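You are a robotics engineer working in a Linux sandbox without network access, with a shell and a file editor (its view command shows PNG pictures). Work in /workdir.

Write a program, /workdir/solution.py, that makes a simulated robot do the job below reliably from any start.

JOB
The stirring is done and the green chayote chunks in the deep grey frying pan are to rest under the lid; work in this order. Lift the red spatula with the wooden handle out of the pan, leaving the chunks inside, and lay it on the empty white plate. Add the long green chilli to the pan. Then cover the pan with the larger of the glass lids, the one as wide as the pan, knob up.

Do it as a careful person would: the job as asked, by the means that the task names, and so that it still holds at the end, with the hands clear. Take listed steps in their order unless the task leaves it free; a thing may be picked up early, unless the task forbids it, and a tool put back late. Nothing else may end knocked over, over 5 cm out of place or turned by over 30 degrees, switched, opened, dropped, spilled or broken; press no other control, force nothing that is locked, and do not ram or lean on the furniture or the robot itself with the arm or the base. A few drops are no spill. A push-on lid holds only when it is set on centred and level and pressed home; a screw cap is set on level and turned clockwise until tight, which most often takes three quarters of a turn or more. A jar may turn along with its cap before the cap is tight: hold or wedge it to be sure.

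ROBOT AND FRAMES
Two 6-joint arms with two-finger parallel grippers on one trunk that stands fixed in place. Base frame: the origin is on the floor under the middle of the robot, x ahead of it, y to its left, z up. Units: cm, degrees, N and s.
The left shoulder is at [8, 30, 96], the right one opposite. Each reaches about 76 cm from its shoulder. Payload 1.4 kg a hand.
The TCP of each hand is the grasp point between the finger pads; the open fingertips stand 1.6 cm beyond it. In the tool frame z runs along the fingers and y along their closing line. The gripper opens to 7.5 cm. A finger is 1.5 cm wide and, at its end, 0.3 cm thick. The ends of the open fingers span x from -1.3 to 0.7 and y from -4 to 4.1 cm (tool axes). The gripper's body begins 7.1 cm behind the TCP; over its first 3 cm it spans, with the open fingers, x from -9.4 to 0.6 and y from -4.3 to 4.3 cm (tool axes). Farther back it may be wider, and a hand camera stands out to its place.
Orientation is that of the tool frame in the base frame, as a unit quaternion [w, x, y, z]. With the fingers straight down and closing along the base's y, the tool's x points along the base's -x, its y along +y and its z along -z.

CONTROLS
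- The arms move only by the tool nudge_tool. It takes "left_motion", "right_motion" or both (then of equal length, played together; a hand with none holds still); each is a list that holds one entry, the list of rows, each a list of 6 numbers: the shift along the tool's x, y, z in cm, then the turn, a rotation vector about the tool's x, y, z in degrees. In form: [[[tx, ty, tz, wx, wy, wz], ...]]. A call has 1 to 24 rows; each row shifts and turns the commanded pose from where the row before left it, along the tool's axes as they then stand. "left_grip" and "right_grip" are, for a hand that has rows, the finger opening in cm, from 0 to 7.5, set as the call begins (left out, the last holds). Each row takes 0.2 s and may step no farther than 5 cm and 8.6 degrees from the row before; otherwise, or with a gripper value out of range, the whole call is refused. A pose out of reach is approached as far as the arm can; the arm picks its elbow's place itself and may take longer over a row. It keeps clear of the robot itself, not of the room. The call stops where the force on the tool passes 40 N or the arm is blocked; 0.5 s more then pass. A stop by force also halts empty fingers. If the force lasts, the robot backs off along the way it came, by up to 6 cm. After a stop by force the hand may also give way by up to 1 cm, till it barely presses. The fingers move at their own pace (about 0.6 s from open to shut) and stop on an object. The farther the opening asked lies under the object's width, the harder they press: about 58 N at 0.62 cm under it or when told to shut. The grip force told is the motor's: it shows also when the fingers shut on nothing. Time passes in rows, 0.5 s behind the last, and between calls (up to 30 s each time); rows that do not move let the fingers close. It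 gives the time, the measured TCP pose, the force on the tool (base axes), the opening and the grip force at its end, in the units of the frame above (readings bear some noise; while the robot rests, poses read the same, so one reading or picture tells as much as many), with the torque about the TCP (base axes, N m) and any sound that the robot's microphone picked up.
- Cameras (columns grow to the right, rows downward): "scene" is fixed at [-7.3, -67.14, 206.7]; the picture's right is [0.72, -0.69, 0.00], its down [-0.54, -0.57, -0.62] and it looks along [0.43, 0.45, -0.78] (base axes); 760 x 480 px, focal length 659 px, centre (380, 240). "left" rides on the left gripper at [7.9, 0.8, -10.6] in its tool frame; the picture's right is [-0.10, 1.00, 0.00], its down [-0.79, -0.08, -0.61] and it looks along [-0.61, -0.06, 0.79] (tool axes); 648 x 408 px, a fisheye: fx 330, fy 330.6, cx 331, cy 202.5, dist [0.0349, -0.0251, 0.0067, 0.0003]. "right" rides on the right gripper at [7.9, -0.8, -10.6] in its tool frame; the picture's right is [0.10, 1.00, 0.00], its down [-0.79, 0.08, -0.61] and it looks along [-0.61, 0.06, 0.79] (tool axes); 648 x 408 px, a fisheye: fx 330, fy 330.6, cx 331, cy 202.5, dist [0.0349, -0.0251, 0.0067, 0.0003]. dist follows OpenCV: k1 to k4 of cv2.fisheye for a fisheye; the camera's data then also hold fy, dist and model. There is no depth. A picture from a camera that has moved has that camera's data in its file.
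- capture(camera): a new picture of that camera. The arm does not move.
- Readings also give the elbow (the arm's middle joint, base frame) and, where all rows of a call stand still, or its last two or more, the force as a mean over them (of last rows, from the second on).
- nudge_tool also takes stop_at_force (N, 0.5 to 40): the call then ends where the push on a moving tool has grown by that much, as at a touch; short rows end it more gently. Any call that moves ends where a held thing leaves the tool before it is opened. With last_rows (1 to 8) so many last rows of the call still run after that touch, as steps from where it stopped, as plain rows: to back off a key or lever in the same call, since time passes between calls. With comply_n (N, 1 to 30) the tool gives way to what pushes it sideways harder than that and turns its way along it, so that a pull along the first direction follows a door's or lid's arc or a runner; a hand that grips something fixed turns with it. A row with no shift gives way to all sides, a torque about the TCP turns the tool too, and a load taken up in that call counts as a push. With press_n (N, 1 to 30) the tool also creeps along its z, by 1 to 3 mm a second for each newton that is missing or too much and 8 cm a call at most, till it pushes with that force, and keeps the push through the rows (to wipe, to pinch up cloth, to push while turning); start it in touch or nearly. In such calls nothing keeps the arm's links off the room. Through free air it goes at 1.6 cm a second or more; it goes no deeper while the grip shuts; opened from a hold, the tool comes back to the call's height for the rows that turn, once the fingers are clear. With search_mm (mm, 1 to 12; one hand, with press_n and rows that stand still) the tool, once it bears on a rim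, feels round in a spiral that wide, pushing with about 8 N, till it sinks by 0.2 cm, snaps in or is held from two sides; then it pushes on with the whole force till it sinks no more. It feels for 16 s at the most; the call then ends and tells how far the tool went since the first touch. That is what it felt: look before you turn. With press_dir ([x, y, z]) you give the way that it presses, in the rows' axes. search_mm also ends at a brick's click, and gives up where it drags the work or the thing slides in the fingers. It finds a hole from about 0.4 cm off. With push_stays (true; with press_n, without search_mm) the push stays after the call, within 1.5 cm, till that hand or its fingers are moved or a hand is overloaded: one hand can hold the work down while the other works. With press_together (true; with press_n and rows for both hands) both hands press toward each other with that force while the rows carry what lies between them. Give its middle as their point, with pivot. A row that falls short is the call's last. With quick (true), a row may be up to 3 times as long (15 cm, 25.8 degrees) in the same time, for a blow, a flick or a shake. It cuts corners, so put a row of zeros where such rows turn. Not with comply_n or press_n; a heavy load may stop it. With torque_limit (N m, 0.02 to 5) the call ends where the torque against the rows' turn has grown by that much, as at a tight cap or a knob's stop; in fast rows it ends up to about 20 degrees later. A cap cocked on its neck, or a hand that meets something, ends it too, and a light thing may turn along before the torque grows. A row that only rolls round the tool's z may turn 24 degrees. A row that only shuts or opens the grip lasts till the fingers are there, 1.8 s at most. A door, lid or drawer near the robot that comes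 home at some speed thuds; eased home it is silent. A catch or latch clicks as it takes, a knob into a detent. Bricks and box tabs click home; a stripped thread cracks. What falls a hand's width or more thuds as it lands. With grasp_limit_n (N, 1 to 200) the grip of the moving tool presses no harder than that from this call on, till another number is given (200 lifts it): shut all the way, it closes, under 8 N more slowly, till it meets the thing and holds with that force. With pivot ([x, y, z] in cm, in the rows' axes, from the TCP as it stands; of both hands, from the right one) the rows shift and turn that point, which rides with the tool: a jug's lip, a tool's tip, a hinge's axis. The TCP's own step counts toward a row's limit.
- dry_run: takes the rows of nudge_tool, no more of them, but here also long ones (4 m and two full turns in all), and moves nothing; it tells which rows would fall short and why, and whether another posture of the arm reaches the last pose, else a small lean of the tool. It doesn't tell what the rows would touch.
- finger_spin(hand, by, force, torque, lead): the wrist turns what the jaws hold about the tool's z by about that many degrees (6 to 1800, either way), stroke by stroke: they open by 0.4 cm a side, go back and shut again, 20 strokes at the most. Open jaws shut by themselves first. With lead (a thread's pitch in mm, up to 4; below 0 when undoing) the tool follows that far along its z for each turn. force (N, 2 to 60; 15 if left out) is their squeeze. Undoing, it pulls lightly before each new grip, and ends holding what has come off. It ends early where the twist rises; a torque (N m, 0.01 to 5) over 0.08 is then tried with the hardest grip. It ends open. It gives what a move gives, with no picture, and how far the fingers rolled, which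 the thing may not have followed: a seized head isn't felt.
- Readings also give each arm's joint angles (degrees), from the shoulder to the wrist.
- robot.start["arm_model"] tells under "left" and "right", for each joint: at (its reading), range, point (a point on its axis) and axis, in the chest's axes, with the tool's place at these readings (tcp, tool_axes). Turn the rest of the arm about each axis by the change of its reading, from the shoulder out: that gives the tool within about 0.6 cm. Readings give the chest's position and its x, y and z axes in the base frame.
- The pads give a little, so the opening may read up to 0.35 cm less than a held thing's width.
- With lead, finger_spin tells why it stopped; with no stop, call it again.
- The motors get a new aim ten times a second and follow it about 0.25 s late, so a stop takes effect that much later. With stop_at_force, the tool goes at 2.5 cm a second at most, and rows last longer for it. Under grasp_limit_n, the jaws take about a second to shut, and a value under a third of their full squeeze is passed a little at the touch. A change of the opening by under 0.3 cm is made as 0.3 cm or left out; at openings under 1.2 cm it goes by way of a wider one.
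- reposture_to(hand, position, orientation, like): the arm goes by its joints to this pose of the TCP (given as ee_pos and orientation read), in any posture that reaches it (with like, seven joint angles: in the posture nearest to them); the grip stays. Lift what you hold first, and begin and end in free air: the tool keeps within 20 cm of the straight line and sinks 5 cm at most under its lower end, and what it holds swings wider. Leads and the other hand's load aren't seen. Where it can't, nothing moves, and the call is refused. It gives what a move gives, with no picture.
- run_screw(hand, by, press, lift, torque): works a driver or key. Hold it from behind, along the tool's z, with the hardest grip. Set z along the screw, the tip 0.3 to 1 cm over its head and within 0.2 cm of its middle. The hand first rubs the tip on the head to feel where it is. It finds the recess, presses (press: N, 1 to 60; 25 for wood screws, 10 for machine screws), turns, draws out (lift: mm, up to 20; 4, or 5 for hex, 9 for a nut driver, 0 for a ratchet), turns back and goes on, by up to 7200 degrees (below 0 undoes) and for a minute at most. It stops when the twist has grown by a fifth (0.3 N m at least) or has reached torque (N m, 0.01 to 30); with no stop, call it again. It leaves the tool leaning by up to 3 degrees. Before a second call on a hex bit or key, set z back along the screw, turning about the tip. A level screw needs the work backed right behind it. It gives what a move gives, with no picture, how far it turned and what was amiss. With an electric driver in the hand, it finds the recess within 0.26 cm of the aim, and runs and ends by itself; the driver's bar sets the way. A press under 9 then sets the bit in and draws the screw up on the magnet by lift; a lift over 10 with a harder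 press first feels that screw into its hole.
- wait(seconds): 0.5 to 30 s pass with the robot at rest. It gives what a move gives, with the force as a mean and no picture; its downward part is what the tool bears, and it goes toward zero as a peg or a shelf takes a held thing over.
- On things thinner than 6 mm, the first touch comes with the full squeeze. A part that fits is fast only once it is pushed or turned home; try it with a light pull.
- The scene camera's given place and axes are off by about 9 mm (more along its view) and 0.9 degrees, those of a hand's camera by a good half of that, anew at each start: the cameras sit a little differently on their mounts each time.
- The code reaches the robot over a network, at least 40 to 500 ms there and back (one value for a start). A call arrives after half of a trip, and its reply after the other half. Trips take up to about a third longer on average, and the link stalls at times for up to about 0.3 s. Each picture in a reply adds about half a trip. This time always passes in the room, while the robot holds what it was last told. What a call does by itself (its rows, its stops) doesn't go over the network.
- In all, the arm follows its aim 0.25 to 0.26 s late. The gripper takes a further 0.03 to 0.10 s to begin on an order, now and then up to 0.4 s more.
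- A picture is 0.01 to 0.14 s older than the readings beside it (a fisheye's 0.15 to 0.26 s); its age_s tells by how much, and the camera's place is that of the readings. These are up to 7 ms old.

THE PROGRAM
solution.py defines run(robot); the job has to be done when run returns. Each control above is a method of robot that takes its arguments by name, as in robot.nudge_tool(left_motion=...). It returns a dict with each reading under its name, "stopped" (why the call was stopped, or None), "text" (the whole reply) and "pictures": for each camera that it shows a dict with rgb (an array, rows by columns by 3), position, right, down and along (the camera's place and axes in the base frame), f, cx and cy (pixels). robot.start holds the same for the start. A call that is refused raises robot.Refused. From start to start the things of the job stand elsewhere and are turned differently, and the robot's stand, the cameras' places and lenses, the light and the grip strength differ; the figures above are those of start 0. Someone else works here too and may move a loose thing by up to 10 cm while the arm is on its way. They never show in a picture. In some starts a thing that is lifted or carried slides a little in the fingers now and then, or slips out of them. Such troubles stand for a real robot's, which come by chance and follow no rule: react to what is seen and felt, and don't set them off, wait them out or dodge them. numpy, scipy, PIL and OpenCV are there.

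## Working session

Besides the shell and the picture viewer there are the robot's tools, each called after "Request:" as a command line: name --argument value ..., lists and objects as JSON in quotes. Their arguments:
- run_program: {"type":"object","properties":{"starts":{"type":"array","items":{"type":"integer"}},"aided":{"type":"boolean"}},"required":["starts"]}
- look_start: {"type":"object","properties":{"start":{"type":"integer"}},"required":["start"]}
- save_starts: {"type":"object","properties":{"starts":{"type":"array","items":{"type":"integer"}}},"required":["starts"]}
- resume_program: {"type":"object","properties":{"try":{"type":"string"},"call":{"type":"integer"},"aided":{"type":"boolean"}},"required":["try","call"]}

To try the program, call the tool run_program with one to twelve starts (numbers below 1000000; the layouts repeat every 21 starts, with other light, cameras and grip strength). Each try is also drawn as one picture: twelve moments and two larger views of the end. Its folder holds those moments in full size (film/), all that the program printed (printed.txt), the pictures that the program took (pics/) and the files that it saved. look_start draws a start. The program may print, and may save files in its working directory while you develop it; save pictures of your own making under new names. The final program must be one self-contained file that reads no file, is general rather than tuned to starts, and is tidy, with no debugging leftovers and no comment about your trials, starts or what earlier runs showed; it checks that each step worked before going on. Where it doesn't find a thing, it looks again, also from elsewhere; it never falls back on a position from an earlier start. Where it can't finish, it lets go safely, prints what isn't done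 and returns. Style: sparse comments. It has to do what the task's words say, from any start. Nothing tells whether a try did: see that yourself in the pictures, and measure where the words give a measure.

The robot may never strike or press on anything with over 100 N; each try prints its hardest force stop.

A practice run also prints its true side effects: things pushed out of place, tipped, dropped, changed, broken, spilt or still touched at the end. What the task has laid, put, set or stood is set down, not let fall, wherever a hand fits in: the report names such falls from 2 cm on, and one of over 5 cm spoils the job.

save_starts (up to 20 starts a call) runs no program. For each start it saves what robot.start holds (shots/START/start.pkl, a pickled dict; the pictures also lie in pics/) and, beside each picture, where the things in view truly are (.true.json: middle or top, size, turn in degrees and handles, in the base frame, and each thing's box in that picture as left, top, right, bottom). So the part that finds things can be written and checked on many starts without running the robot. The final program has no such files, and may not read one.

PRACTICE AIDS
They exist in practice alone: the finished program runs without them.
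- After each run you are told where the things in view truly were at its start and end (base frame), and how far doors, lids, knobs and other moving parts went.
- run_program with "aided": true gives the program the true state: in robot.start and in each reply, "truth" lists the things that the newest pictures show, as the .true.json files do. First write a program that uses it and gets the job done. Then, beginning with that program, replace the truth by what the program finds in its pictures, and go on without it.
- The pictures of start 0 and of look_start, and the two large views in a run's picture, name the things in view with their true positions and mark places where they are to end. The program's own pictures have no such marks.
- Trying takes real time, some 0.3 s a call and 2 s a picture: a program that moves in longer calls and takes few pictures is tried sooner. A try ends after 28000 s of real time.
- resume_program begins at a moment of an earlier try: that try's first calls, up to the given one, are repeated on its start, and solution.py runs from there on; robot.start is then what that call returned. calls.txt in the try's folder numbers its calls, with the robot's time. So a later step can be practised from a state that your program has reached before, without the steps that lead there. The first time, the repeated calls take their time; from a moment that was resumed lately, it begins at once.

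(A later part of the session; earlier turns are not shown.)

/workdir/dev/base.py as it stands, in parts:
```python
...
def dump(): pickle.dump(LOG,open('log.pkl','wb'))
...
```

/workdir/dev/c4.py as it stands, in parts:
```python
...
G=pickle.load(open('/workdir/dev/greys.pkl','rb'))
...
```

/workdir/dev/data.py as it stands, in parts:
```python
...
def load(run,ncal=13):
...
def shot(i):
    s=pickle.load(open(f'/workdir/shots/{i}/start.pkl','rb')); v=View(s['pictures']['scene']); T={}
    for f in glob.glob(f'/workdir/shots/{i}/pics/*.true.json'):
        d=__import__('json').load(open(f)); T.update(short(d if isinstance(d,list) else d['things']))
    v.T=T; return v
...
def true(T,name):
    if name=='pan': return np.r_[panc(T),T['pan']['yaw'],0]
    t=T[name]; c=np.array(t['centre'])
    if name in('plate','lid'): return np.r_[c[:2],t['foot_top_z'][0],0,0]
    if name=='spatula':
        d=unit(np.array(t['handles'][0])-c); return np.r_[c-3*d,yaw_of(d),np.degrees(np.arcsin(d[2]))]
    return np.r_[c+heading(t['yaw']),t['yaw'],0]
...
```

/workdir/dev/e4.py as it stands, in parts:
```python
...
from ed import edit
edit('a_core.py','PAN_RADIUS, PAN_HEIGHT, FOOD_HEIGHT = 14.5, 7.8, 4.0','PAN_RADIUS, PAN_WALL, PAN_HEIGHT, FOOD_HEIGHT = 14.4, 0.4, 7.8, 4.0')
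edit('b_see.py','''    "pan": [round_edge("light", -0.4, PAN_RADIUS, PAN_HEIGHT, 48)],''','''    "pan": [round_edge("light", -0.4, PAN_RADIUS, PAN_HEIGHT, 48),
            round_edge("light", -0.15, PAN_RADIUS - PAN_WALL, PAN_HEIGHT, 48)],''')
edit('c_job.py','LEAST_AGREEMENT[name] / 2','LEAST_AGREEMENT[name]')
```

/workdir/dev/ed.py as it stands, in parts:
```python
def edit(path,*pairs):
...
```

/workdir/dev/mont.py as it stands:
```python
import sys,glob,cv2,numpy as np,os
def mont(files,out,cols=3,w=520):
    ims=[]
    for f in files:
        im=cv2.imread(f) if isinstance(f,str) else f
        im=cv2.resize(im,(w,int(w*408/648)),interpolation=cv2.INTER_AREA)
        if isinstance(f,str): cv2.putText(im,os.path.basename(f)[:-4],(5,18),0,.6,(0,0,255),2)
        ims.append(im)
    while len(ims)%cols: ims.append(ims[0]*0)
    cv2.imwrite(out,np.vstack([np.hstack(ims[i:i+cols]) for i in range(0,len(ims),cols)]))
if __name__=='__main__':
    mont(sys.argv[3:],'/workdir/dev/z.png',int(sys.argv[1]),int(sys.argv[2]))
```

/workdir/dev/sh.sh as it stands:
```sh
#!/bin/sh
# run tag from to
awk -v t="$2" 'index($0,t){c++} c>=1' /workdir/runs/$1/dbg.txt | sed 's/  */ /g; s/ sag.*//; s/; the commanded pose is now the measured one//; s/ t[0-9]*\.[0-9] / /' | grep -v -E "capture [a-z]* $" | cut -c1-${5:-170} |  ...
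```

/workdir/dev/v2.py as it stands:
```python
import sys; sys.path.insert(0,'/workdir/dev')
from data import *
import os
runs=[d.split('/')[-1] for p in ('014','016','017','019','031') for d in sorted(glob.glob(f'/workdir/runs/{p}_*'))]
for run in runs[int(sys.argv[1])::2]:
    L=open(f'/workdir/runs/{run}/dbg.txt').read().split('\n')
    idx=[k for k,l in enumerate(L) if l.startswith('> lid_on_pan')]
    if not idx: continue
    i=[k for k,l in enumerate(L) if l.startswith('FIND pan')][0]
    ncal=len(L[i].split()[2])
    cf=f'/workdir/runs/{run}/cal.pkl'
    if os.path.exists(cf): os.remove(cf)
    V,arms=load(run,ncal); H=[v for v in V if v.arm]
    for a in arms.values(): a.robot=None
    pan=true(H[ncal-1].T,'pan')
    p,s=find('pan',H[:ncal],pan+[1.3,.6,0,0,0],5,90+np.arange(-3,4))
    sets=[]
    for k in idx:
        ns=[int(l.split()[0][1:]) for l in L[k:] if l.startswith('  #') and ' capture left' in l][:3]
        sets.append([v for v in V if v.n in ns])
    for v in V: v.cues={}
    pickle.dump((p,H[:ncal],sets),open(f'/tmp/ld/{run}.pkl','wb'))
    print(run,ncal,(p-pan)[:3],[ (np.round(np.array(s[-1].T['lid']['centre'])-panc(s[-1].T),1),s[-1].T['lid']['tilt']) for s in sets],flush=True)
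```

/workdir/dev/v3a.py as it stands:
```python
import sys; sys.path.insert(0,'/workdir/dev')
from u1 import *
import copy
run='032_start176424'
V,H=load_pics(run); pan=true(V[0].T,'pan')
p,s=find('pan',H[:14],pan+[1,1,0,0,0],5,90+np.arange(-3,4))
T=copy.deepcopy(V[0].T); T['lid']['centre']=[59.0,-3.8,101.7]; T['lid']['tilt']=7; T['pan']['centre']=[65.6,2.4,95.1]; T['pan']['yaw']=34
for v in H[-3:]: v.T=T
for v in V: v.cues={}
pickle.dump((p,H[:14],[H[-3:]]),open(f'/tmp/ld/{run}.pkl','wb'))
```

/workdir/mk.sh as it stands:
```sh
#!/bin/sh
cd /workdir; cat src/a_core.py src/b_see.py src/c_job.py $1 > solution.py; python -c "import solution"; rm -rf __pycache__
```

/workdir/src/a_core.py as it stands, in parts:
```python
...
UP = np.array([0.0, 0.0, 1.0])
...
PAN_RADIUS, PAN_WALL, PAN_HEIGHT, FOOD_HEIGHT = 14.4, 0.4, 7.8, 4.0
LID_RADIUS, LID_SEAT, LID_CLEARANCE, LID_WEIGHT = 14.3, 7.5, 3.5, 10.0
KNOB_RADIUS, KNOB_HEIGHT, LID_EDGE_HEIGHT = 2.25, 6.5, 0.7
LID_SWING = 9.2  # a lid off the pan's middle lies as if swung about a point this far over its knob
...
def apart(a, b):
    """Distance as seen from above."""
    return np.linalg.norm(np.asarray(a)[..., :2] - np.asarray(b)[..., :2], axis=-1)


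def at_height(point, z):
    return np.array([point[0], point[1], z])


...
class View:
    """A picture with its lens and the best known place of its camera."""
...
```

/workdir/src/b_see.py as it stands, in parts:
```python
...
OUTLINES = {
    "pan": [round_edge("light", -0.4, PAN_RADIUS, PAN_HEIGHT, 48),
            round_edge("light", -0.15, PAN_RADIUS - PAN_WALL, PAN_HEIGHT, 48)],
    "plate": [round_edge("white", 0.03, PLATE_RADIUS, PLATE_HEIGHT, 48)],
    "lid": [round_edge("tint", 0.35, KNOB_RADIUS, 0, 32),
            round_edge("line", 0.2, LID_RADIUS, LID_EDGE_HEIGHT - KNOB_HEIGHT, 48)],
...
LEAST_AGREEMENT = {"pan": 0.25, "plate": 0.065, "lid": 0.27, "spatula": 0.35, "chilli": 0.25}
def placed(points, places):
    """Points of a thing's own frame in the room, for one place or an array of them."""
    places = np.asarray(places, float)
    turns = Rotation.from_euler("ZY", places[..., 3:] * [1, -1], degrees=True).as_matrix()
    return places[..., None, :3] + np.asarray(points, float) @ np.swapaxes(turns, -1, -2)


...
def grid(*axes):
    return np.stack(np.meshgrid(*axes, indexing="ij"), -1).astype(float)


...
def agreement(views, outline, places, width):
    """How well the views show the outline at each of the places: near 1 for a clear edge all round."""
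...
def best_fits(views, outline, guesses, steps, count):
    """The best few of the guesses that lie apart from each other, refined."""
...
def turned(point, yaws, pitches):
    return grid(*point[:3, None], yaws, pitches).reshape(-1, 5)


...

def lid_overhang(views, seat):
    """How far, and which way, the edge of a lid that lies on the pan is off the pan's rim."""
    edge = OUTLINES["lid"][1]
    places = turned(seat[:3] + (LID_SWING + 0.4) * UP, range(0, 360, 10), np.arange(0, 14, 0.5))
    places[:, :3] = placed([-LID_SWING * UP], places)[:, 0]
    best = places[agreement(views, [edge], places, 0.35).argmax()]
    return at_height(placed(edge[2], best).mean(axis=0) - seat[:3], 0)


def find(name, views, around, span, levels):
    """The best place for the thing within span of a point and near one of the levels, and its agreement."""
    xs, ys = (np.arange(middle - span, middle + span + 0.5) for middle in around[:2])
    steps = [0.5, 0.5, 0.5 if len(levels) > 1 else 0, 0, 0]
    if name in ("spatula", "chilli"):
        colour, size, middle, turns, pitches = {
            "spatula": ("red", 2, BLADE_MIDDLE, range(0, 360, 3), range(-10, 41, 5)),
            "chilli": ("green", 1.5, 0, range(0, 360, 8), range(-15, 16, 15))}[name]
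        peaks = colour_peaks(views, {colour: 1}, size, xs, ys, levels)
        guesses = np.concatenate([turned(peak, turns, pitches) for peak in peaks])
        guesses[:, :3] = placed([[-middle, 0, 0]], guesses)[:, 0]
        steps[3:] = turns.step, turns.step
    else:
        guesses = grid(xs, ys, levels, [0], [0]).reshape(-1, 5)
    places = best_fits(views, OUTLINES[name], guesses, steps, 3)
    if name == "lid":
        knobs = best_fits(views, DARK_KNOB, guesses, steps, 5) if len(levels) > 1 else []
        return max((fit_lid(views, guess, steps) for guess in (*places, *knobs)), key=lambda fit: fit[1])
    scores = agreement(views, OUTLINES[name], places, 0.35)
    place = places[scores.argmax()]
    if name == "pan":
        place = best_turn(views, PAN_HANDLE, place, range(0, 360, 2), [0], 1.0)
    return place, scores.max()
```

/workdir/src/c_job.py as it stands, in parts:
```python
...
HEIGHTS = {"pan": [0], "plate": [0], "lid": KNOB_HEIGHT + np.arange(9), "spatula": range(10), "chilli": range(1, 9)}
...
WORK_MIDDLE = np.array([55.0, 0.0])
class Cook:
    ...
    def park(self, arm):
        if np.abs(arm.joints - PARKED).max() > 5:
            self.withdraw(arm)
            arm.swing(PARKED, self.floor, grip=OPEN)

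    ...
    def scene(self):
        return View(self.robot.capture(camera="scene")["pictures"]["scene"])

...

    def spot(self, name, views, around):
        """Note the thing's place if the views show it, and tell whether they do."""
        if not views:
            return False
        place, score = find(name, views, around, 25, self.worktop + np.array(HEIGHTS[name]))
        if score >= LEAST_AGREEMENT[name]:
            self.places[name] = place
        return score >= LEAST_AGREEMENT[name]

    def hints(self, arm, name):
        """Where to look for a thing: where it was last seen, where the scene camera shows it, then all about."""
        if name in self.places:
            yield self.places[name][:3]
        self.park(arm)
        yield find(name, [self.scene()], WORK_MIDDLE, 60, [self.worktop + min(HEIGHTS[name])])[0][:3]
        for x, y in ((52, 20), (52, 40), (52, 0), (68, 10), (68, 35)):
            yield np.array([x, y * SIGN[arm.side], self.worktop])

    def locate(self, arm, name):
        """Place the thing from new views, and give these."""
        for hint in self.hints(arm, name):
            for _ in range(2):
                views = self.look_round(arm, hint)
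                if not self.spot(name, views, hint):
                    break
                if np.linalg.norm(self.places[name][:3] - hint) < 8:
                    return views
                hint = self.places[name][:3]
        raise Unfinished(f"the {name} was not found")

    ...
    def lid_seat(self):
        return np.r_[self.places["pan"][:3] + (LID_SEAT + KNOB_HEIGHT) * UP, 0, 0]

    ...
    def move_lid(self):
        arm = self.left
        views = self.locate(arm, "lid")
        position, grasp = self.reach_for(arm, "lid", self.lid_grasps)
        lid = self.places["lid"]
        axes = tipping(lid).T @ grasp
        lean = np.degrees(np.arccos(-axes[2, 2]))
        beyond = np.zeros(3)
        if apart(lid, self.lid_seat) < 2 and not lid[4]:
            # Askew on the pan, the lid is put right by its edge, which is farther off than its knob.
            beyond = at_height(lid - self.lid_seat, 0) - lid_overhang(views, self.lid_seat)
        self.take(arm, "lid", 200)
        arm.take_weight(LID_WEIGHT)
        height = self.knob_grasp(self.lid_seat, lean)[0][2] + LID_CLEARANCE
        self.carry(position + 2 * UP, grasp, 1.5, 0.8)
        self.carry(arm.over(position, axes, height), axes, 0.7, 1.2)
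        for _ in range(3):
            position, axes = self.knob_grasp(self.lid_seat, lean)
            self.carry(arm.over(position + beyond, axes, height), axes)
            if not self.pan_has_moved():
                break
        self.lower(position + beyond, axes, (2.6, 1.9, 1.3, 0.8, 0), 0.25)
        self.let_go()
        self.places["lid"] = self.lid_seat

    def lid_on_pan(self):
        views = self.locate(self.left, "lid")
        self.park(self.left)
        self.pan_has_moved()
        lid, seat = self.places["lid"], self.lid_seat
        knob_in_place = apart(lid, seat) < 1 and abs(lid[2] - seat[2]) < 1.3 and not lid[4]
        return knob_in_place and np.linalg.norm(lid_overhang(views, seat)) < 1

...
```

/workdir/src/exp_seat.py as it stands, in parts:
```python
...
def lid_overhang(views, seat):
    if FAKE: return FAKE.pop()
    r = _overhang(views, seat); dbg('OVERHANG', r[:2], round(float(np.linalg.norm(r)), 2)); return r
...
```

Request:
run_program --starts '[512432,554433,596434,722437]' --aided true

```text
start 512432: the program ran to its end; ended at 360 s after 184 calls; force stops 0; side effects: none; picture: runs/036_start512432/film.png
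truly, at the start (base frame, cm): red silicone spatula middle [57.9, 5.3, 97.0], turned -90.0 degrees; side plate middle [62.2, -39.7, 91.0], turned -103.0 degrees; chilli middle [55.0, -17.0, 91.1], turned 0.0 degrees; deep frying pan middle [65.7, 7.4, 95.1], turned 35.0 degrees; glass pan lid middle [59.0, 35.0, 93.7], turned -90.0 degrees; chayote chunk middle [53.0, 11.4, 92.1], turned 172.0 degrees; chayote chunk middle [57.1, 12.9, 92.0], turned 171.0 degrees; chayote chunk middle [51.9, 9.1, 92.3], turned 171.0 degrees; chayote chunk middle [55.2, 10.1, 92.4], turned 171.0 degrees; chayote chunk middle [50.5, 6.8, 91.9], turned 171.0 degrees; chayote chunk middle [49.1, 4.9, 92.1], turned 172.0 degrees; chayote chunk middle [47.7, 4.2, 92.0], turned 171.0 degrees; chayote chunk middle [51.9, -6.6, 92.1], turned 172.0 degrees; chayote chunk middle [53.8, 6.1, 92.2], turned 171.0 degrees; chayote chunk middle [51.8, 4.7, 91.8], turned 171.0 degrees; chayote chunk middle [61.4, 12.1, 91.9], turned 170.0 degrees
truly, at the end (base frame, cm): red silicone spatula middle [64.2, -37.8, 92.6], turned -157.0 degrees; side plate middle [62.2, -39.7, 91.0], turned -103.0 degrees; chilli middle [53.1, 0.5, 92.6], turned 55.0 degrees; deep frying pan middle [65.9, 7.2, 95.1], turned 34.0 degrees; glass pan lid middle [58.1, 1.7, 101.6], turned -126.0 degrees; chayote chunk middle [53.2, 11.4, 92.0], turned 171.0 degrees; chayote chunk middle [52.1, 9.1, 92.2], turned 171.0 degrees; chayote chunk middle [50.7, 6.8, 91.9], turned 171.0 degrees; chayote chunk middle [47.8, 4.3, 91.9], turned 170.0 degrees; chayote chunk middle [51.9, -6.6, 92.1], turned 171.0 degrees; chayote chunk middle [49.2, 5.0, 92.1], turned 172.0 degrees
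truly, parts that move: middle burner knob turns from 0 (shut) to 170 (open) degrees: 0 at the start, 0 to 0 on the way, 0 at the end; left burner knob turns from 0 (shut) to 170 (open) degrees: 0 at the start, 0 to 0 on the way, 0 at the end; right burner knob turns from 0 (shut) to 170 (open) degrees: 0 at the start, 0 to 0 on the way, 0 at the end; kitchen scale tare button slides from 0 (shut) to 2 (open) mm: -0 at the start, -0 to -0 on the way, -0 at the end
The spatula is on the plate, the chilli is in the pan and the lid is on.

start 554433: the program ran to its end; ended at 315 s after 189 calls; force stops 0; side effects: spatula was dropped, not set down; picture: runs/036_start554433/film.png
truly, at the start (base frame, cm): red silicone spatula middle [52.9, 10.3, 97.0], turned -90.0 degrees; side plate middle [58.4, -36.4, 91.0], turned 90.0 degrees; chilli middle [50.0, -12.0, 91.1], turned 0.0 degrees; deep frying pan middle [60.7, 12.4, 95.1], turned 35.0 degrees; glass pan lid middle [54.0, 40.0, 93.7], turned -90.0 degrees; chayote chunk middle [48.0, 16.4, 92.1], turned 172.0 degrees; chayote chunk middle [46.9, 14.1, 92.3], turned 171.0 degrees; chayote chunk middle [45.5, 11.8, 91.9], turned 171.0 degrees; chayote chunk middle [44.1, 9.9, 92.1], turned 172.0 degrees; chayote chunk middle [52.1, 17.9, 92.0], turned 171.0 degrees; chayote chunk middle [50.2, 15.1, 92.4], turned 171.0 degrees; chayote chunk middle [46.8, 9.7, 91.8], turned 171.0 degrees; chayote chunk middle [42.3, 6.4, 92.0], turned 174.0 degrees; chayote chunk middle [48.8, 11.1, 92.2], turned 171.0 degrees; chayote chunk middle [45.7, 7.8, 92.1], turned 174.0 degrees; chayote chunk middle [54.3, 16.9, 91.9], turned 172.0 degrees
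truly, at the end (base frame, cm): red silicone spatula middle [56.4, -28.3, 92.5], turned -136.0 degrees; side plate middle [58.4, -36.4, 91.0], turned 90.0 degrees; chilli middle [50.0, -12.0, 91.1], turned 0.0 degrees; deep frying pan middle [60.8, 12.3, 95.1], turned 35.0 degrees; glass pan lid middle [54.0, 40.0, 93.7], turned -90.0 degrees; chayote chunk middle [48.1, 16.4, 92.0], turned 172.0 degrees; chayote chunk middle [47.0, 14.1, 92.2], turned 171.0 degrees; chayote chunk middle [45.6, 11.8, 91.9], turned 171.0 degrees; chayote chunk middle [42.7, 9.2, 91.9], turned 170.0 degrees; chayote chunk middle [44.2, 10.0, 92.1], turned 172.0 degrees; chayote chunk middle [52.2, 17.8, 91.9], turned 171.0 degrees; chayote chunk middle [50.2, 15.1, 92.3], turned 171.0 degrees; chayote chunk middle [42.3, 6.5, 92.0], turned 174.0 degrees; chayote chunk middle [46.9, 9.6, 91.8], turned 171.0 degrees; chayote chunk middle [48.9, 11.1, 92.2], turned 171.0 degrees; chayote chunk middle [45.8, 7.9, 92.1], turned 174.0 degrees
truly, parts that move: middle burner knob turns from 0 (shut) to 170 (open) degrees: 0 at the start, 0 to 0 on the way, 0 at the end; left burner knob turns from 0 (shut) to 170 (open) degrees: 0 at the start, 0 to 0 on the way, 0 at the end
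Trying again: stopped in row 4 (right hand): the held thing left the tool; the commanded pose is now the measured one
Trying again: stopped in row 19 (right hand): the held thing left the tool; the commanded pose is now the measured one
Not done: lay the spatula on the plate; add the chilli to the pan; cover the pan with the large lid (the plate was not found).

start 596434: the program ran to its end; ended at 392 s after 205 calls; force stops 0; side effects: none; picture: runs/036_start596434/film.png
truly, at the start (base frame, cm): red silicone spatula middle [47.9, 5.3, 97.0], turned -90.0 degrees; side plate middle [48.6, -37.9, 91.0], turned 58.0 degrees; chilli middle [45.0, -17.0, 91.1], turned 0.0 degrees; deep frying pan middle [55.7, 7.4, 95.1], turned 35.0 degrees; glass pan lid middle [49.0, 35.0, 93.7], turned -90.0 degrees; chayote chunk middle [43.0, 11.4, 92.1], turned 172.0 degrees; chayote chunk middle [41.9, 9.1, 92.3], turned 171.0 degrees; chayote chunk middle [40.5, 6.8, 91.9], turned 171.0 degrees; chayote chunk middle [47.1, 12.9, 92.0], turned 171.0 degrees; chayote chunk middle [45.2, 10.1, 92.4], turned 171.0 degrees; chayote chunk middle [37.7, 4.2, 92.0], turned 171.0 degrees; chayote chunk middle [39.1, 4.9, 92.1], turned 172.0 degrees; chayote chunk middle [43.8, 6.1, 92.2], turned 171.0 degrees; chayote chunk middle [41.8, 4.7, 91.8], turned 171.0 degrees; chayote chunk middle [49.3, 11.9, 91.9], turned 172.0 degrees; chayote chunk middle [37.3, 1.4, 92.0], turned 174.0 degrees
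truly, at the end (base frame, cm): red silicone spatula middle [50.1, -40.3, 92.6], turned 121.0 degrees; side plate middle [48.6, -37.9, 91.0], turned 58.0 degrees; chilli middle [43.8, -1.4, 94.1], turned 33.0 degrees; deep frying pan middle [55.8, 7.3, 95.1], turned 35.0 degrees; glass pan lid middle [47.9, 1.9, 101.2], turned -126.0 degrees; chayote chunk middle [43.1, 11.4, 92.0], turned 172.0 degrees; chayote chunk middle [47.2, 12.8, 91.9], turned 171.0 degrees; chayote chunk middle [42.0, 9.1, 92.2], turned 171.0 degrees; chayote chunk middle [45.2, 10.1, 92.3], turned 171.0 degrees; chayote chunk middle [40.6, 6.8, 91.9], turned 171.0 degrees; chayote chunk middle [39.1, 4.9, 92.1], turned 172.0 degrees; chayote chunk middle [37.7, 4.2, 91.9], turned 171.0 degrees; chayote chunk middle [41.9, -6.6, 92.1], turned 172.0 degrees; chayote chunk middle [49.4, 11.9, 91.9], turned 172.0 degrees; chayote chunk middle [43.8, 6.1, 92.2], turned 171.0 degrees; chayote chunk middle [41.9, 4.6, 91.8], turned 171.0 degrees
truly, parts that move: middle burner knob turns from 0 (shut) to 170 (open) degrees: 0 at the start, 0 to 0 on the way, 0 at the end; left burner knob turns from 0 (shut) to 170 (open) degrees: 0 at the start, 0 to 0 on the way, 0 at the end; right burner knob turns from 0 (shut) to 170 (open) degrees: 0 at the start, 0 to 0 on the way, 0 at the end; kitchen scale tare button slides from 0 (shut) to 2 (open) mm: -0 at the start, -0 to -0 on the way, -0 at the end
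The spatula is on the plate, the chilli is in the pan and the lid is on.

start 722437: the program ran to its end; ended at 405 s after 197 calls; force stops 0; side effects: none; picture: runs/036_start722437/film.png
truly, at the start (base frame, cm): red silicone spatula middle [47.9, 5.3, 97.0], turned -90.0 degrees; side plate middle [47.3, -42.3, 91.0], turned 114.0 degrees; chilli middle [45.0, -17.0, 91.1], turned 0.0 degrees; deep frying pan middle [55.7, 7.4, 95.1], turned 35.0 degrees; glass pan lid middle [49.0, 35.0, 93.7], turned -90.0 degrees; chayote chunk middle [43.0, 11.4, 92.1], turned 172.0 degrees; chayote chunk middle [41.9, 9.1, 92.3], turned 171.0 degrees; chayote chunk middle [40.5, 6.8, 91.9], turned 171.0 degrees; chayote chunk middle [47.1, 12.9, 92.0], turned 171.0 degrees; chayote chunk middle [45.2, 10.1, 92.4], turned 171.0 degrees; chayote chunk middle [39.1, 4.9, 92.1], turned 172.0 degrees; chayote chunk middle [37.7, 4.2, 92.0], turned 171.0 degrees; chayote chunk middle [43.8, 6.1, 92.2], turned 171.0 degrees; chayote chunk middle [41.8, 4.7, 91.8], turned 171.0 degrees; chayote chunk middle [49.3, 11.9, 91.9], turned 172.0 degrees; chayote chunk middle [37.3, 1.4, 92.0], turned 174.0 degrees
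truly, at the end (base frame, cm): red silicone spatula middle [48.8, -44.8, 92.6], turned 121.0 degrees; side plate middle [47.3, -42.3, 91.0], turned 114.0 degrees; chilli middle [43.5, -1.4, 94.0], turned 33.0 degrees; deep frying pan middle [55.9, 7.2, 95.1], turned 34.0 degrees; glass pan lid middle [47.5, 2.2, 101.6], turned -141.0 degrees; chayote chunk middle [43.2, 11.1, 91.9], turned 173.0 degrees; chayote chunk middle [42.1, 8.8, 92.2], turned 173.0 degrees; chayote chunk middle [47.5, 12.5, 91.7], turned 171.0 degrees; chayote chunk middle [40.7, 6.5, 91.8], turned 172.0 degrees; chayote chunk middle [45.4, 9.7, 92.3], turned 170.0 degrees; chayote chunk middle [39.2, 4.7, 92.1], turned 173.0 degrees; chayote chunk middle [37.8, 3.9, 91.9], turned 171.0 degrees; chayote chunk middle [49.5, 11.7, 91.9], turned 172.0 degrees; chayote chunk middle [41.9, -6.6, 92.1], turned 172.0 degrees; chayote chunk middle [44.0, 5.8, 92.2], turned 172.0 degrees; chayote chunk middle [45.2, 6.7, 91.4], turned 171.0 degrees
truly, parts that move: middle burner knob turns from 0 (shut) to 170 (open) degrees: 0 at the start, 0 to 0 on the way, 0 at the end; left burner knob turns from 0 (shut) to 170 (open) degrees: 0 at the start, 0 to 0 on the way, 0 at the end; right burner knob turns from 0 (shut) to 170 (open) degrees: 0 at the start, 0 to 0 on the way, 0 at the end; kitchen scale tare button slides from 0 (shut) to 2 (open) mm: -0 at the start, -0 to -0 on the way, -0 at the end
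The spatula is on the plate, the chilli is in the pan and the lid is on.
```

```bash
cd /workdir && grep -E "^(FIND|> |EXC [a-z_]* Mis|CHOOSE)|left the tool" runs/036_start554433/dbg.txt | sed 's/  */ /g; s/; the commanded pose is now the measured one//' | cut -c1-210 | head -70; ls runs/036_start554433/pics | grep png | sed 's/.png//' | tr '\n' ' '
```

```text
> survey
FIND pan lllllllrrrrrrr [53.19 6.75 90.06 36. 0. ] score 0.48 err [ 0.19 -0.26 0.06 1. 0. ]
FIND plate lllllllrrrrrrr [ 58.75 -36.69 90.06 0. 0. ] score 0.12 err [ 0.35 -0.29 0.06 0. 0. ]
FIND lid lllllllrrrrrrr [54.56 40.38 96.56 0. 0. ] score 0.39 err [0.56 0.38 0.06 0. 0. ]
FIND chilli lllllllrrrrrrr [ 50.94 -12. 91.25 2. 9.08] score 0.53 err [-0.06 0. 0.15 2. 9.08]
FIND spatula lllllllrrrrrrr [53.19 7.33 96.48 88.89 10.39] score 0.8 err [ 0.32 -0.02 0.01 -0.44 0.38]
> move_spatula
FIND plate rrr [ 58.81 -36.76 90.06 0. 0. ] score 0.14 err [ 0.41 -0.36 0.06 0. 0. ]
FIND spatula rrr [53.4 7.11 96.36 89.25 12. ] score 0.83 err [ 0.54 -0.24 -0.12 -0.08 1.99]
CHOOSE spatula [53.4 7.42 96.33] ylr [ 89. 33. -30.] [ 38. 51. 44. 47. 82. -59.]
> take spatula
 #78 t135.1 r4 [54.29, 6.67, 97.29] F [11 8 4] g 0.56 50 stopped in row 4 (right hand): the held thing left the tool | spatula [53.0, 9.9, 97.7] y-85 t57 z93.0
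EXC carry Mishap('stopped in row 4 (right hand): the held thing left the tool')
EXC move_spatula Mishap('stopped in row 4 (right hand): the held thing left the tool')
> recover
> lower
> let_go
> move_spatula
FIND plate rrr [ 58.88 -36.82 90.06 0. 0. ] score 0.18 err [ 0.48 -0.42 0.06 0. 0. ]
FIND spatula rrr [53.47 7.03 96.4 94.11 11.83] score 0.82 err [ 0.56 -0.23 0.02 0.02 1.73]
CHOOSE spatula [53.44 7.34 96.36] ylr [ 94. 33. -30.] [ 37. 51. 44. 48. 78. -63.]
> take spatula
CHOOSE spatula [ 58.88 -36.82 92.46] ylr [ 26. 21. -16.] [ -3. 53. 42. 64. 93. -35.]
 #116 t193.6 r24 [52.05, -27.51, 105.14] F [-1 0 -1] g 0.0 14 stopped in row 19 (right hand): the held thing left the tool | spatula [56.4, -28.3, 92.5] y-136 t2 z91.7
EXC carry Mishap('stopped in row 19 (right hand): the held thing left the tool')
EXC move_spatula Mishap('stopped in row 19 (right hand): the held thing left the tool')
> recover
> let_go
> move_spatula
FIND plate rrr [ 58.38 -36.51 90.06 0. 0. ] score 0.04 err [-0.02 -0.11 0.06 0. 0. ]
FIND plate s [ 57.38 -36.31 90.06 0. 0. ] score 0.31 err [-1.02 0.09 0.06 0. 0. ]
FIND plate rrr [ 58.25 -36.5 90.06 0. 0. ] score 0.03 err [-0.15 -0.1 0.06 0. 0. ]
FIND plate rrr [76.69 -5.38 90.06 0. 0. ] score 0.03 err [18.29 31.02 0.06 0. 0. ]
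FIND plate rrr [ 58.69 -37.38 90.06 0. 0. ] score 0.03 err [ 0.29 -0.98 0.06 0. 0. ]
FIND plate rrr [76.69 -5.01 90.06 0. 0. ] score 0.02 err [18.29 31.39 0.06 0. 0. ]
FIND plate rrr [ 51.44 -24.99 90.06 0. 0. ] score 0.02 err [-6.96 11.41 0.06 0. 0. ]
FIND plate rrr [ 58.62 -36.75 90.06 0. 0. ] score 0.04 err [ 0.23 -0.35 0.06 0. 0. ]
> recover
000_left 000_right 000_scene 006_scene 010_left 013_left 017_left 021_left 024_left 028_left 031_left 036_right 040_right 044_right 048_right 051_right 055_right 058_right 061_scene 065_right 068_right 072_right 076_right 079_right 083_right 086_right 090_right 107_right 110_right 113_right 117_right 120_right 123_right 127_right 130_right 146_right 149_right 152_right 154_scene 157_right 160_right 164_right 167_right 172_right 175_right 178_right 183_right 186_right 190_right 193_right 196_right 199_right 204_right 208_right 212_right 215_right 218_right 
```

```bash
cd /workdir && ./mk.sh && P=runs/036_start554433/pics && python3 dev/mont.py 3 520 $P/107_right.png $P/110_right.png $P/113_right.png $P/146_right.png $P/149_right.png $P/152_right.png $P/154_scene.png $P/157_right.png $P/160_right.png; ls /tmp/pl | wc -l; ls -t dev/*.py | head -20 | tr '\n' ' '; sh dev/sh.sh 036_start554433 '#107 ' 1 30
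```

```text
62
dev/solution_v3.py dev/v7.py dev/solution_v2.py dev/v6.py dev/v5.py dev/v4.py dev/v3.py dev/v3a.py dev/v2.py dev/v1.py dev/x1.py dev/u4.py dev/u3.py dev/u2.py dev/p8.py dev/p7.py dev/u1.py dev/solution_v1.py dev/p6.py dev/p5.py  #107 r5 [53.05, 5.57, 98.78] F [4 4 3] g 3.75 0 
SHOWN spatula True [-0.06 0.38] 0.89
 #110 r5 [54.28, 6.61, 95.9] F [0 0 2] g 3.75 0 
 #111 r1 [54.36, 6.63, 95.77] F [-1 0 2] g 3.75 0 
REACH_FOR spatula [53.42 7.31 96.5 ] [-0.03 -0.03 0.14]
> take spatula
 #112 r7 [54.47, 6.68, 95.57] F [1 1 1] g 1.23 9 | spatula [52.7, 10.2, 96.9] y-80 t10 z93.6
 #113 r4 [54.46, 6.65, 97.03] F [-1 -1 0] g 1.23 9 | spatula [52.7, 10.1, 98.3] y-80 t9 z95.1
CARRY [ 0.11 0.02 -0.63]
 #114 r7 [50.54, 6.42, 102.72] F [-6 -5 -4] g 1.23 8 | spatula [48.7, 9.9, 103.8] y-80 t9 z100.8
 #115 r2 [50.36, 6.4, 103.7] F [-1 -1 -2] g 1.23 9 | spatula [48.4, 9.9, 104.4] y-80 t9 z101.4
CARRY [ 0.03 -0.09 -0.5 ]
CHOOSE spatula [ 58.88 -36.82 92.46] ylr [ 26. 21. -16.] [ -3. 53. 42. 64. 93. -35.]
 #116 r24 [52.05, -27.51, 105.14] F [-1 0 -1] g 0.0 14 stopped in row 19 (right hand): the held thing left the tool | spatula [56.4, -28.3, 92.5] y-136 t2 z91.7
EXC carry Mishap('stopped in row 19 (right hand): the held thing left the tool')
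EXC move_spatula Mishap('stopped in row 19 (right hand): the held thing left the tool')
> recover
> let_go
 #117 r1 [52.05, -27.51, 105.14] F [-1 0 -1] g 0.0 14 
 #118 r5 [52.04, -27.49, 105.14] F [0 0 0] g 2.21 0 
 #119 r10 [27.31, -32.98, 117.88] F [1 3 6] g 7.45 0 
> move_spatula
 #120 r20 [51.78, -33.47, 111.19] F [-9 -3 -6] g 7.45 0 
 #123 r5 [54.94, -27.22, 106.64] F [-3 -2 0] g 7.45 0 
 #126 r13 [42.9, -37.78, 111.21] F [5 1 3] g 7.45 0 
FIND plate rrr [ 58.38 -36.51 90.06 0. 0. ] score 0.04 err [-0.02 -0.11 0.06 0. 0. ]
 #129 r12 [27.32, -33.07, 117.9] F [0 2 2] g 7.45 0 
FIND plate s [ 57.38 -36.31 90.06 0. 0. ] score 0.31 err [-1.02 0.09 0.06 0. 0. ]
 #131 r20 [50.2, -33.17, 110.98] F [2 1 3] g 7.45 0 
 #134 r5 [53.37, -26.71, 107.09] F [-2 -1 2] g 7.45 0 
```

View /workdir/dev/z.png

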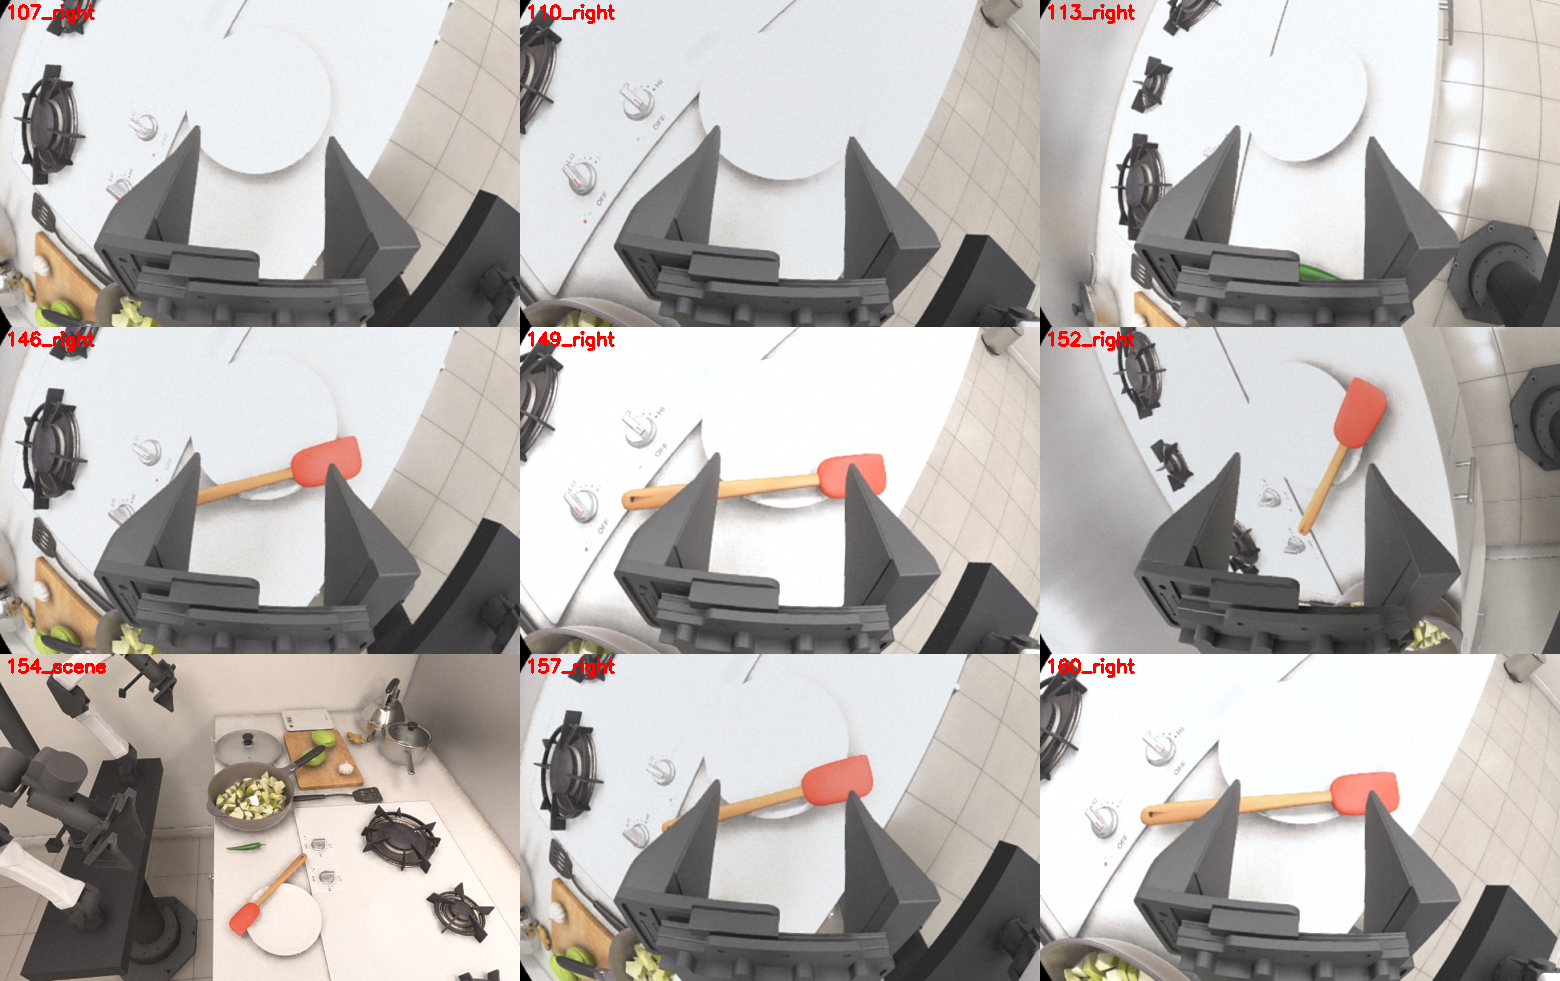

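```bash
cd /workdir && cat > dev/w1.py <<'E'
import sys; sys.path.insert(0,'/workdir/dev')
from u1 import *
import json
R=[]
runs=[d for p in ('014','019','020','021','031','032','035','036') for d in sorted(glob.glob(f'/workdir/runs/{p}_*'))]
for d in runs[int(sys.argv[1])::2]:
    i=int(d.split('start')[1]); T=shot(i%21).T
    if 'plate' not in T: T={**shot(i%21+21).T,**T} if i%21+21<40 else T
    if 'plate' not in T: continue
    f=sorted(glob.glob(d+'/pics/*_scene.png'))[2]
    p=json.load(open(f[:-3]+'json')); p['rgb']=cv2.imread(f)[...,::-1]; v=View(p)
    t=true(T,'plate'); pan=true(T,'pan')
    q,sq=find('pan',[v],pan+[.3,.3,0,0,0],8,[90.])
    pl,s=find('plate',[v],t+[3.3,-4.4,0,0,0],25,[90.])
    xs,ys=np.arange(25.,100),np.arange(-65.,30); G=grid(xs,ys,[90],[0],[0]).reshape(-1,5); G=G[apart(G,pl)>12]
    fp=agreement([v],OUTLINES['plate'],best_fits([v],OUTLINES['plate'],G,[.5,.5,0,0,0],3),.35).max()
    print(d.split('/')[-1],'%.2f %.2f %.2f'%(s,fp,sq),*np.round((pl-t)[:2],2),*np.round((pl-t-(q-pan))[:2],2),flush=True)
E
(OMP_NUM_THREADS=1 python3 dev/w1.py 0 > /tmp/w1a.txt 2>&1 & OMP_NUM_THREADS=1 python3 dev/w1.py 1 > /tmp/w1b.txt 2>&1; wait); cat /tmp/w1a.txt /tmp/w1b.txt > /tmp/w1.txt; python3 - <<'E'
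import numpy as np
L=[l.split() for l in open('/tmp/w1.txt')]; A=np.array([l[1:] for l in L],float); np.set_printoptions(precision=2,suppress=True,linewidth=200)
q=[0,2,10,50,90,98,100]; print(len(A))
for n,x in (('score',A[:,0]),('false',A[:,1]),('pan',A[:,2]),('raw',np.hypot(A[:,3],A[:,4])),('corr',np.hypot(A[:,5],A[:,6]))): print(n,np.percentile(x,q))
print(np.median(A[:,5:],0))
for l,a in zip(L,A):
    if np.hypot(*a[5:])>1.8 or a[0]<.1 or a[1]>.09: print(*l)
E
```

```text
79
score [0.18 0.2  0.25 0.37 0.64 0.69 0.72]
false [0.02 0.03 0.03 0.04 0.05 0.06 0.06]
pan [0.24 0.25 0.28 0.39 0.51 0.56 0.68]
raw [0.17 0.35 0.66 1.3  2.72 3.42 6.45]
corr [0.06 0.07 0.19 0.53 1.22 4.81 6.18]
[ 0.13 -0.14]
019_start113 0.27 0.05 0.27 0.05 -0.28 -3.69 -1.58
020_start155647 0.25 0.05 0.24 -0.14 1.29 -5.31 -2.07
020_start231081 0.54 0.03 0.24 0.36 2.16 0.94 6.11
031_start1111 0.29 0.06 0.25 1.92 0.17 1.19 3.93
```

Request:
save_starts --starts '[554433,848440]'

```text
shots/554433: start.pkl, pics/000_scene.true.json, pics/000_right.true.json, pics/000_left.true.json
shots/848440: start.pkl, pics/000_scene.true.json, pics/000_right.true.json, pics/000_left.true.json
```

```bash
cd /workdir && sed -i "s/('014','016','017','019','031')/('034','036')/" dev/v2.py && (OMP_NUM_THREADS=1 python3 dev/v2.py 0 > /tmp/v2a.txt 2>&1 & OMP_NUM_THREADS=1 python3 dev/v2.py 1 > /tmp/v2b.txt 2>&1; wait); cut -c1-60 /tmp/v2a.txt /tmp/v2b.txt
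sed "s/032_start176424/035_start554433/; s/\[59.0,-3.8,101.7\]/[51.9,6.7,101.6]/; s/tilt'\]=7/tilt']=5/; s/\[65.6,2.4,95.1\]/[60.9,12.1,95.1]/" dev/v3a.py > /tmp/a.py && python3 /tmp/a.py
sed "s/032_start176424/035_start848440/; s/\[59.0,-3.8,101.7\]/[53.5,7.3,101.7]/; s/tilt'\]=7/tilt']=3/; s/\[65.6,2.4,95.1\]/[60.8,12.2,95.1]/; s/'yaw'\]=34/'yaw']=35/" dev/v3a.py > /tmp/a.py && python3 /tmp/a.py
python3 dev/v4.py; cat > dev/v8.py <<'E'
import sys; sys.path.insert(0,'/workdir/dev')
from data import *
D=pickle.load(open('/tmp/D.pkl','rb'))
O=np.array([d[1][:2] for d in D]); K=np.array([(d[4]-d[3])[:2] for d in D]); E=np.array([lid_overhang(d[5],d[3][:3]+14*UP)[:2] for d in D]); Tl=np.array([d[2] for d in D])
E2=np.array([lid_overhang(d[5],d[3][:3]+14*UP+[-.1,.25,0])[:2] for d in D])
pickle.dump((O,K,E,E2,Tl),open('/tmp/oke.pkl','wb'))
for n,X in (('knob',K),('over',E),('over2',E2),('mean',.5*(1.6*K+E))):
    A=np.zeros((2*len(O),3)); A[:,0]=O.ravel(); A[::2,1]=1; A[1::2,2]=1
    c=np.linalg.lstsq(A,X.ravel(),rcond=None)[0]; r=(X.ravel()-A@c)/c[0]
    print(n,'gain,bias',c,'rms',r.std().round(2))
    m=np.linalg.norm(X,axis=1); m2=np.linalg.norm(X-c[1:],axis=1)/c[0]; o=np.linalg.norm(O,axis=1)
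    for lo,hi in ((0,.3),(.3,.6),(.6,.9),(.9,1.3),(1.3,9)):
        s=(o>=lo)&(o<hi); print('  ',lo,hi,s.sum(),np.percentile(m[s],[0,50,100]),'debiased',np.percentile(m2[s],[0,50,100]))
E
python3 dev/v8.py
```

```text
034_start108 14 [ 0.42 -0.46  0.12] [(array([ 0.1, -0.3, 11.
034_start176424 14 [ 0.24 -0.46 -0.  ] [(array([-0.2, -0. , 
036_start722437 14 [ 0.11 -0.34  0.25] [(array([-0.6,  0.3, 
034_start17 14 [ 0.3  -0.46 -0.06] [(array([-0.4,  0.1, 11.6
036_start512432 14 [ 0.11 -0.03  0.19] [(array([-0. , -0.2, 
036_start596434 14 [ 0.3  -0.15  0.06] [(array([-0.2, -0. , 
035_start554433 True
035_start848440 True
knob gain,bias [0.66 0.19 0.18] rms 0.28
   0 0.3 35 [0.14 0.28 0.5 ] debiased [0.03 0.32 0.58]
   0.3 0.6 14 [0.09 0.29 0.75] debiased [0.1  0.34 0.92]
   0.6 0.9 12 [0.25 0.56 0.99] debiased [0.23 0.88 1.28]
   0.9 1.3 9 [0.31 0.93 1.34] debiased [0.87 1.34 2.05]
   1.3 9 6 [0.64 0.98 1.27] debiased [0.66 1.6  2.26]
over gain,bias [ 0.89 -0.07  0.16] rms 0.27
   0 0.3 35 [0.13 0.39 0.79] debiased [0.07 0.26 0.75]
   0.3 0.6 14 [0.   0.39 0.79] debiased [0.11 0.43 0.95]
   0.6 0.9 12 [0.26 0.52 0.92] debiased [0.11 0.61 0.93]
   0.9 1.3 9 [0.39 0.79 1.57] debiased [0.3  0.74 1.86]
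   1.3 9 6 [0.79 1.76 2.09] debiased [0.7  2.05 2.52]
over2 gain,bias [ 0.71 -0.02  0.02] rms 0.37
   0 0.3 35 [0.   0.26 0.65] debiased [0.04 0.33 0.95]
   0.3 0.6 14 [0.26 0.39 0.79] debiased [0.33 0.59 1.15]
   0.6 0.9 12 [0.13 0.46 1.18] debiased [0.15 0.62 1.65]
   0.9 1.3 9 [0.26 1.05 1.7 ] debiased [0.36 1.48 2.41]
   1.3 9 6 [0.39 0.85 1.96] debiased [0.51 1.19 2.79]
mean gain,bias [0.97 0.12 0.22] rms 0.2
   0 0.3 35 [0.09 0.27 0.65] debiased [0.04 0.19 0.64]
   0.3 0.6 14 [0.01 0.39 0.8 ] debiased [0.04 0.37 0.69]
   0.6 0.9 12 [0.47 0.63 0.97] debiased [0.34 0.72 1.09]
   0.9 1.3 9 [0.48 1.22 1.58] debiased [0.69 1.14 1.51]
   1.3 9 6 [1.22 1.51 2.06] debiased [1.1  1.65 2.37]
```

```bash
cd /workdir && cat > /tmp/e.py <<'E'
import sys; sys.path.insert(0,'/workdir/dev')
from ed import edit
edit('a_core.py','LID_RADIUS, LID_SEAT, LID_CLEARANCE, LID_WEIGHT = 14.3, 7.5, 3.5, 10.0\n','''LID_RADIUS, LID_CLEARANCE, LID_WEIGHT = 14.3, 3.5, 10.0
LID_SEAT = np.array([0.2, 0.05, 7.5])  # in the pan's frame, with x toward its handle
''')
edit('b_see.py',('def lid_overhang','def find(name'),'''def lid_offset(views, knob, seat):
    """How far, and which way, a lid on the pan is off its seat: the mean of what its edge and its knob show."""
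    edge = OUTLINES["lid"][1]
    places = turned(seat[:3] + (LID_SWING + 0.4) * UP, range(0, 360, 10), np.arange(0, 14, 0.5))
    places[:, :3] = placed([-LID_SWING * UP], places)[:, 0]
    by_edge = placed(edge[2], places[agreement(views, [edge], places, 0.35).argmax()]).mean(axis=0) - seat[:3]
    by_knob = (knob - seat)[:3] * (1 + (KNOB_HEIGHT - LID_EDGE_HEIGHT) / LID_SWING)
    return at_height(by_edge + by_knob, 0) / 2


''')
edit('c_job.py','lid_overhang(views, self.lid_seat)','lid_offset(views, lid, self.lid_seat)',
'np.linalg.norm(lid_overhang(views, seat)) < 1','np.linalg.norm(lid_offset(views, lid, seat)) < 0.8',
('    def spot(self','    def hints'),'''    def spot(self, name, views, around, span=25):
        """Note the thing's place if the views show it, and tell whether they do."""
        place, score = find(name, views, around, span, self.worktop + np.array(HEIGHTS[name]))
        if score >= LEAST_AGREEMENT[name]:
            self.places[name] = place
        return score >= LEAST_AGREEMENT[name]

    def spot_faint_plate(self, views):
        """Where the hand's views are washed out, the scene camera finds the plate and they only refine its place."""
        self.park(self.right)
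        if not self.spot("plate", [self.scene()], WORK_MIDDLE, 60):
            return False
        place, score = find("plate", views, self.places["plate"], 5, [self.worktop])
        if score >= LEAST_AGREEMENT["plate"] / 3:
            self.places["plate"] = place
        return True

''',
'''                if not self.spot(name, views, hint):
                    break
''','''                found = views and (self.spot(name, views, hint) or (name == "plate" and self.spot_faint_plate(views)))
                if not found:
                    break
''',
'''np.r_[self.places["pan"][:3] + (LID_SEAT + KNOB_HEIGHT) * UP, 0, 0]''','''np.r_[placed([LID_SEAT + KNOB_HEIGHT * UP], self.places["pan"])[0], 0, 0]''')
E
python3 /tmp/e.py && grep -n LID_SEAT src/[abc]*.py && cat > dev/v9.py <<'E'
import sys; sys.path.insert(0,'/workdir/dev')
from data import *
import json
D=pickle.load(open('/tmp/D.pkl','rb'))
O=np.array([d[1][:2] for d in D]); X=np.array([lid_offset(d[5],d[4],np.r_[placed([LID_SEAT+6.5*UP],d[3])[0],0,0])[:2] for d in D])
print((X-O).mean(0),(X-O).std(0)); m=np.linalg.norm(X,axis=1); o=np.linalg.norm(O,axis=1)
for lo,hi in ((0,.3),(.3,.6),(.6,.9),(.9,1.3),(1.3,9)):
    s=(o>=lo)&(o<hi); print(lo,hi,np.sort(m[s])[-12:])
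bad=0;n=0;lo=1
for d in [d for p in ('019','020','021','031','032','035','036') for d in sorted(glob.glob(f'/workdir/runs/{p}_*'))]:
    i=int(d.split('start')[1]); T=shot(i%21).T
    if 'plate' not in T: continue
    fs=sorted(glob.glob(d+'/pics/*_scene.png'))
    for f in (fs[2],fs[-1]):
        p=json.load(open(f[:-3]+'json')); p['rgb']=cv2.imread(f)[...,::-1]
        pl,s=find('plate',[View(p)],[55,0],60,[90.]); n+=1; lo=min(lo,s)
        if apart(pl,true(T,'plate'))>4 or s<.09: print(f[14:],pl-true(T,'plate'),s)
print(n,lo)
E
python3 dev/v9.py
```

```text
src/a_core.py:33:LID_SEAT = np.array([0.2, 0.05, 7.5])  # in the pan's frame, with x toward its handle
src/aided.py:57:    k=np.array(get('lid')['handles'][0]); pan=panc(); seat=pan+(LID_SEAT+KNOB_HEIGHT)*UP
src/c_job.py:371:        return np.r_[placed([LID_SEAT + KNOB_HEIGHT * UP], self.places["pan"])[0], 0, 0]
[-0.05  0.06] [0.24 0.23]
0 0.3 [0.25 0.28 0.28 0.3  0.3  0.36 0.39 0.43 0.46 0.49 0.56 0.59]
0.3 0.6 [0.29 0.33 0.39 0.39 0.39 0.41 0.41 0.44 0.45 0.51 0.51 0.69]
0.6 0.9 [0.34 0.38 0.5  0.55 0.57 0.69 0.69 0.72 0.76 0.87 0.96 1.09]
0.9 1.3 [0.65 0.97 1.04 1.11 1.11 1.42 1.45 1.46 1.53]
1.3 9 [0.25 1.05 1.16 1.98 2.22 2.28]
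032_start344428/pics/061_scene.png [-2.14 -6.08  0.    0.    0.  ] 0.22243521610895792
032_start344428/pics/227_scene.png [-2.2  -6.08  0.    0.    0.  ] 0.14667165279388428
134 0.1263304286532932
```

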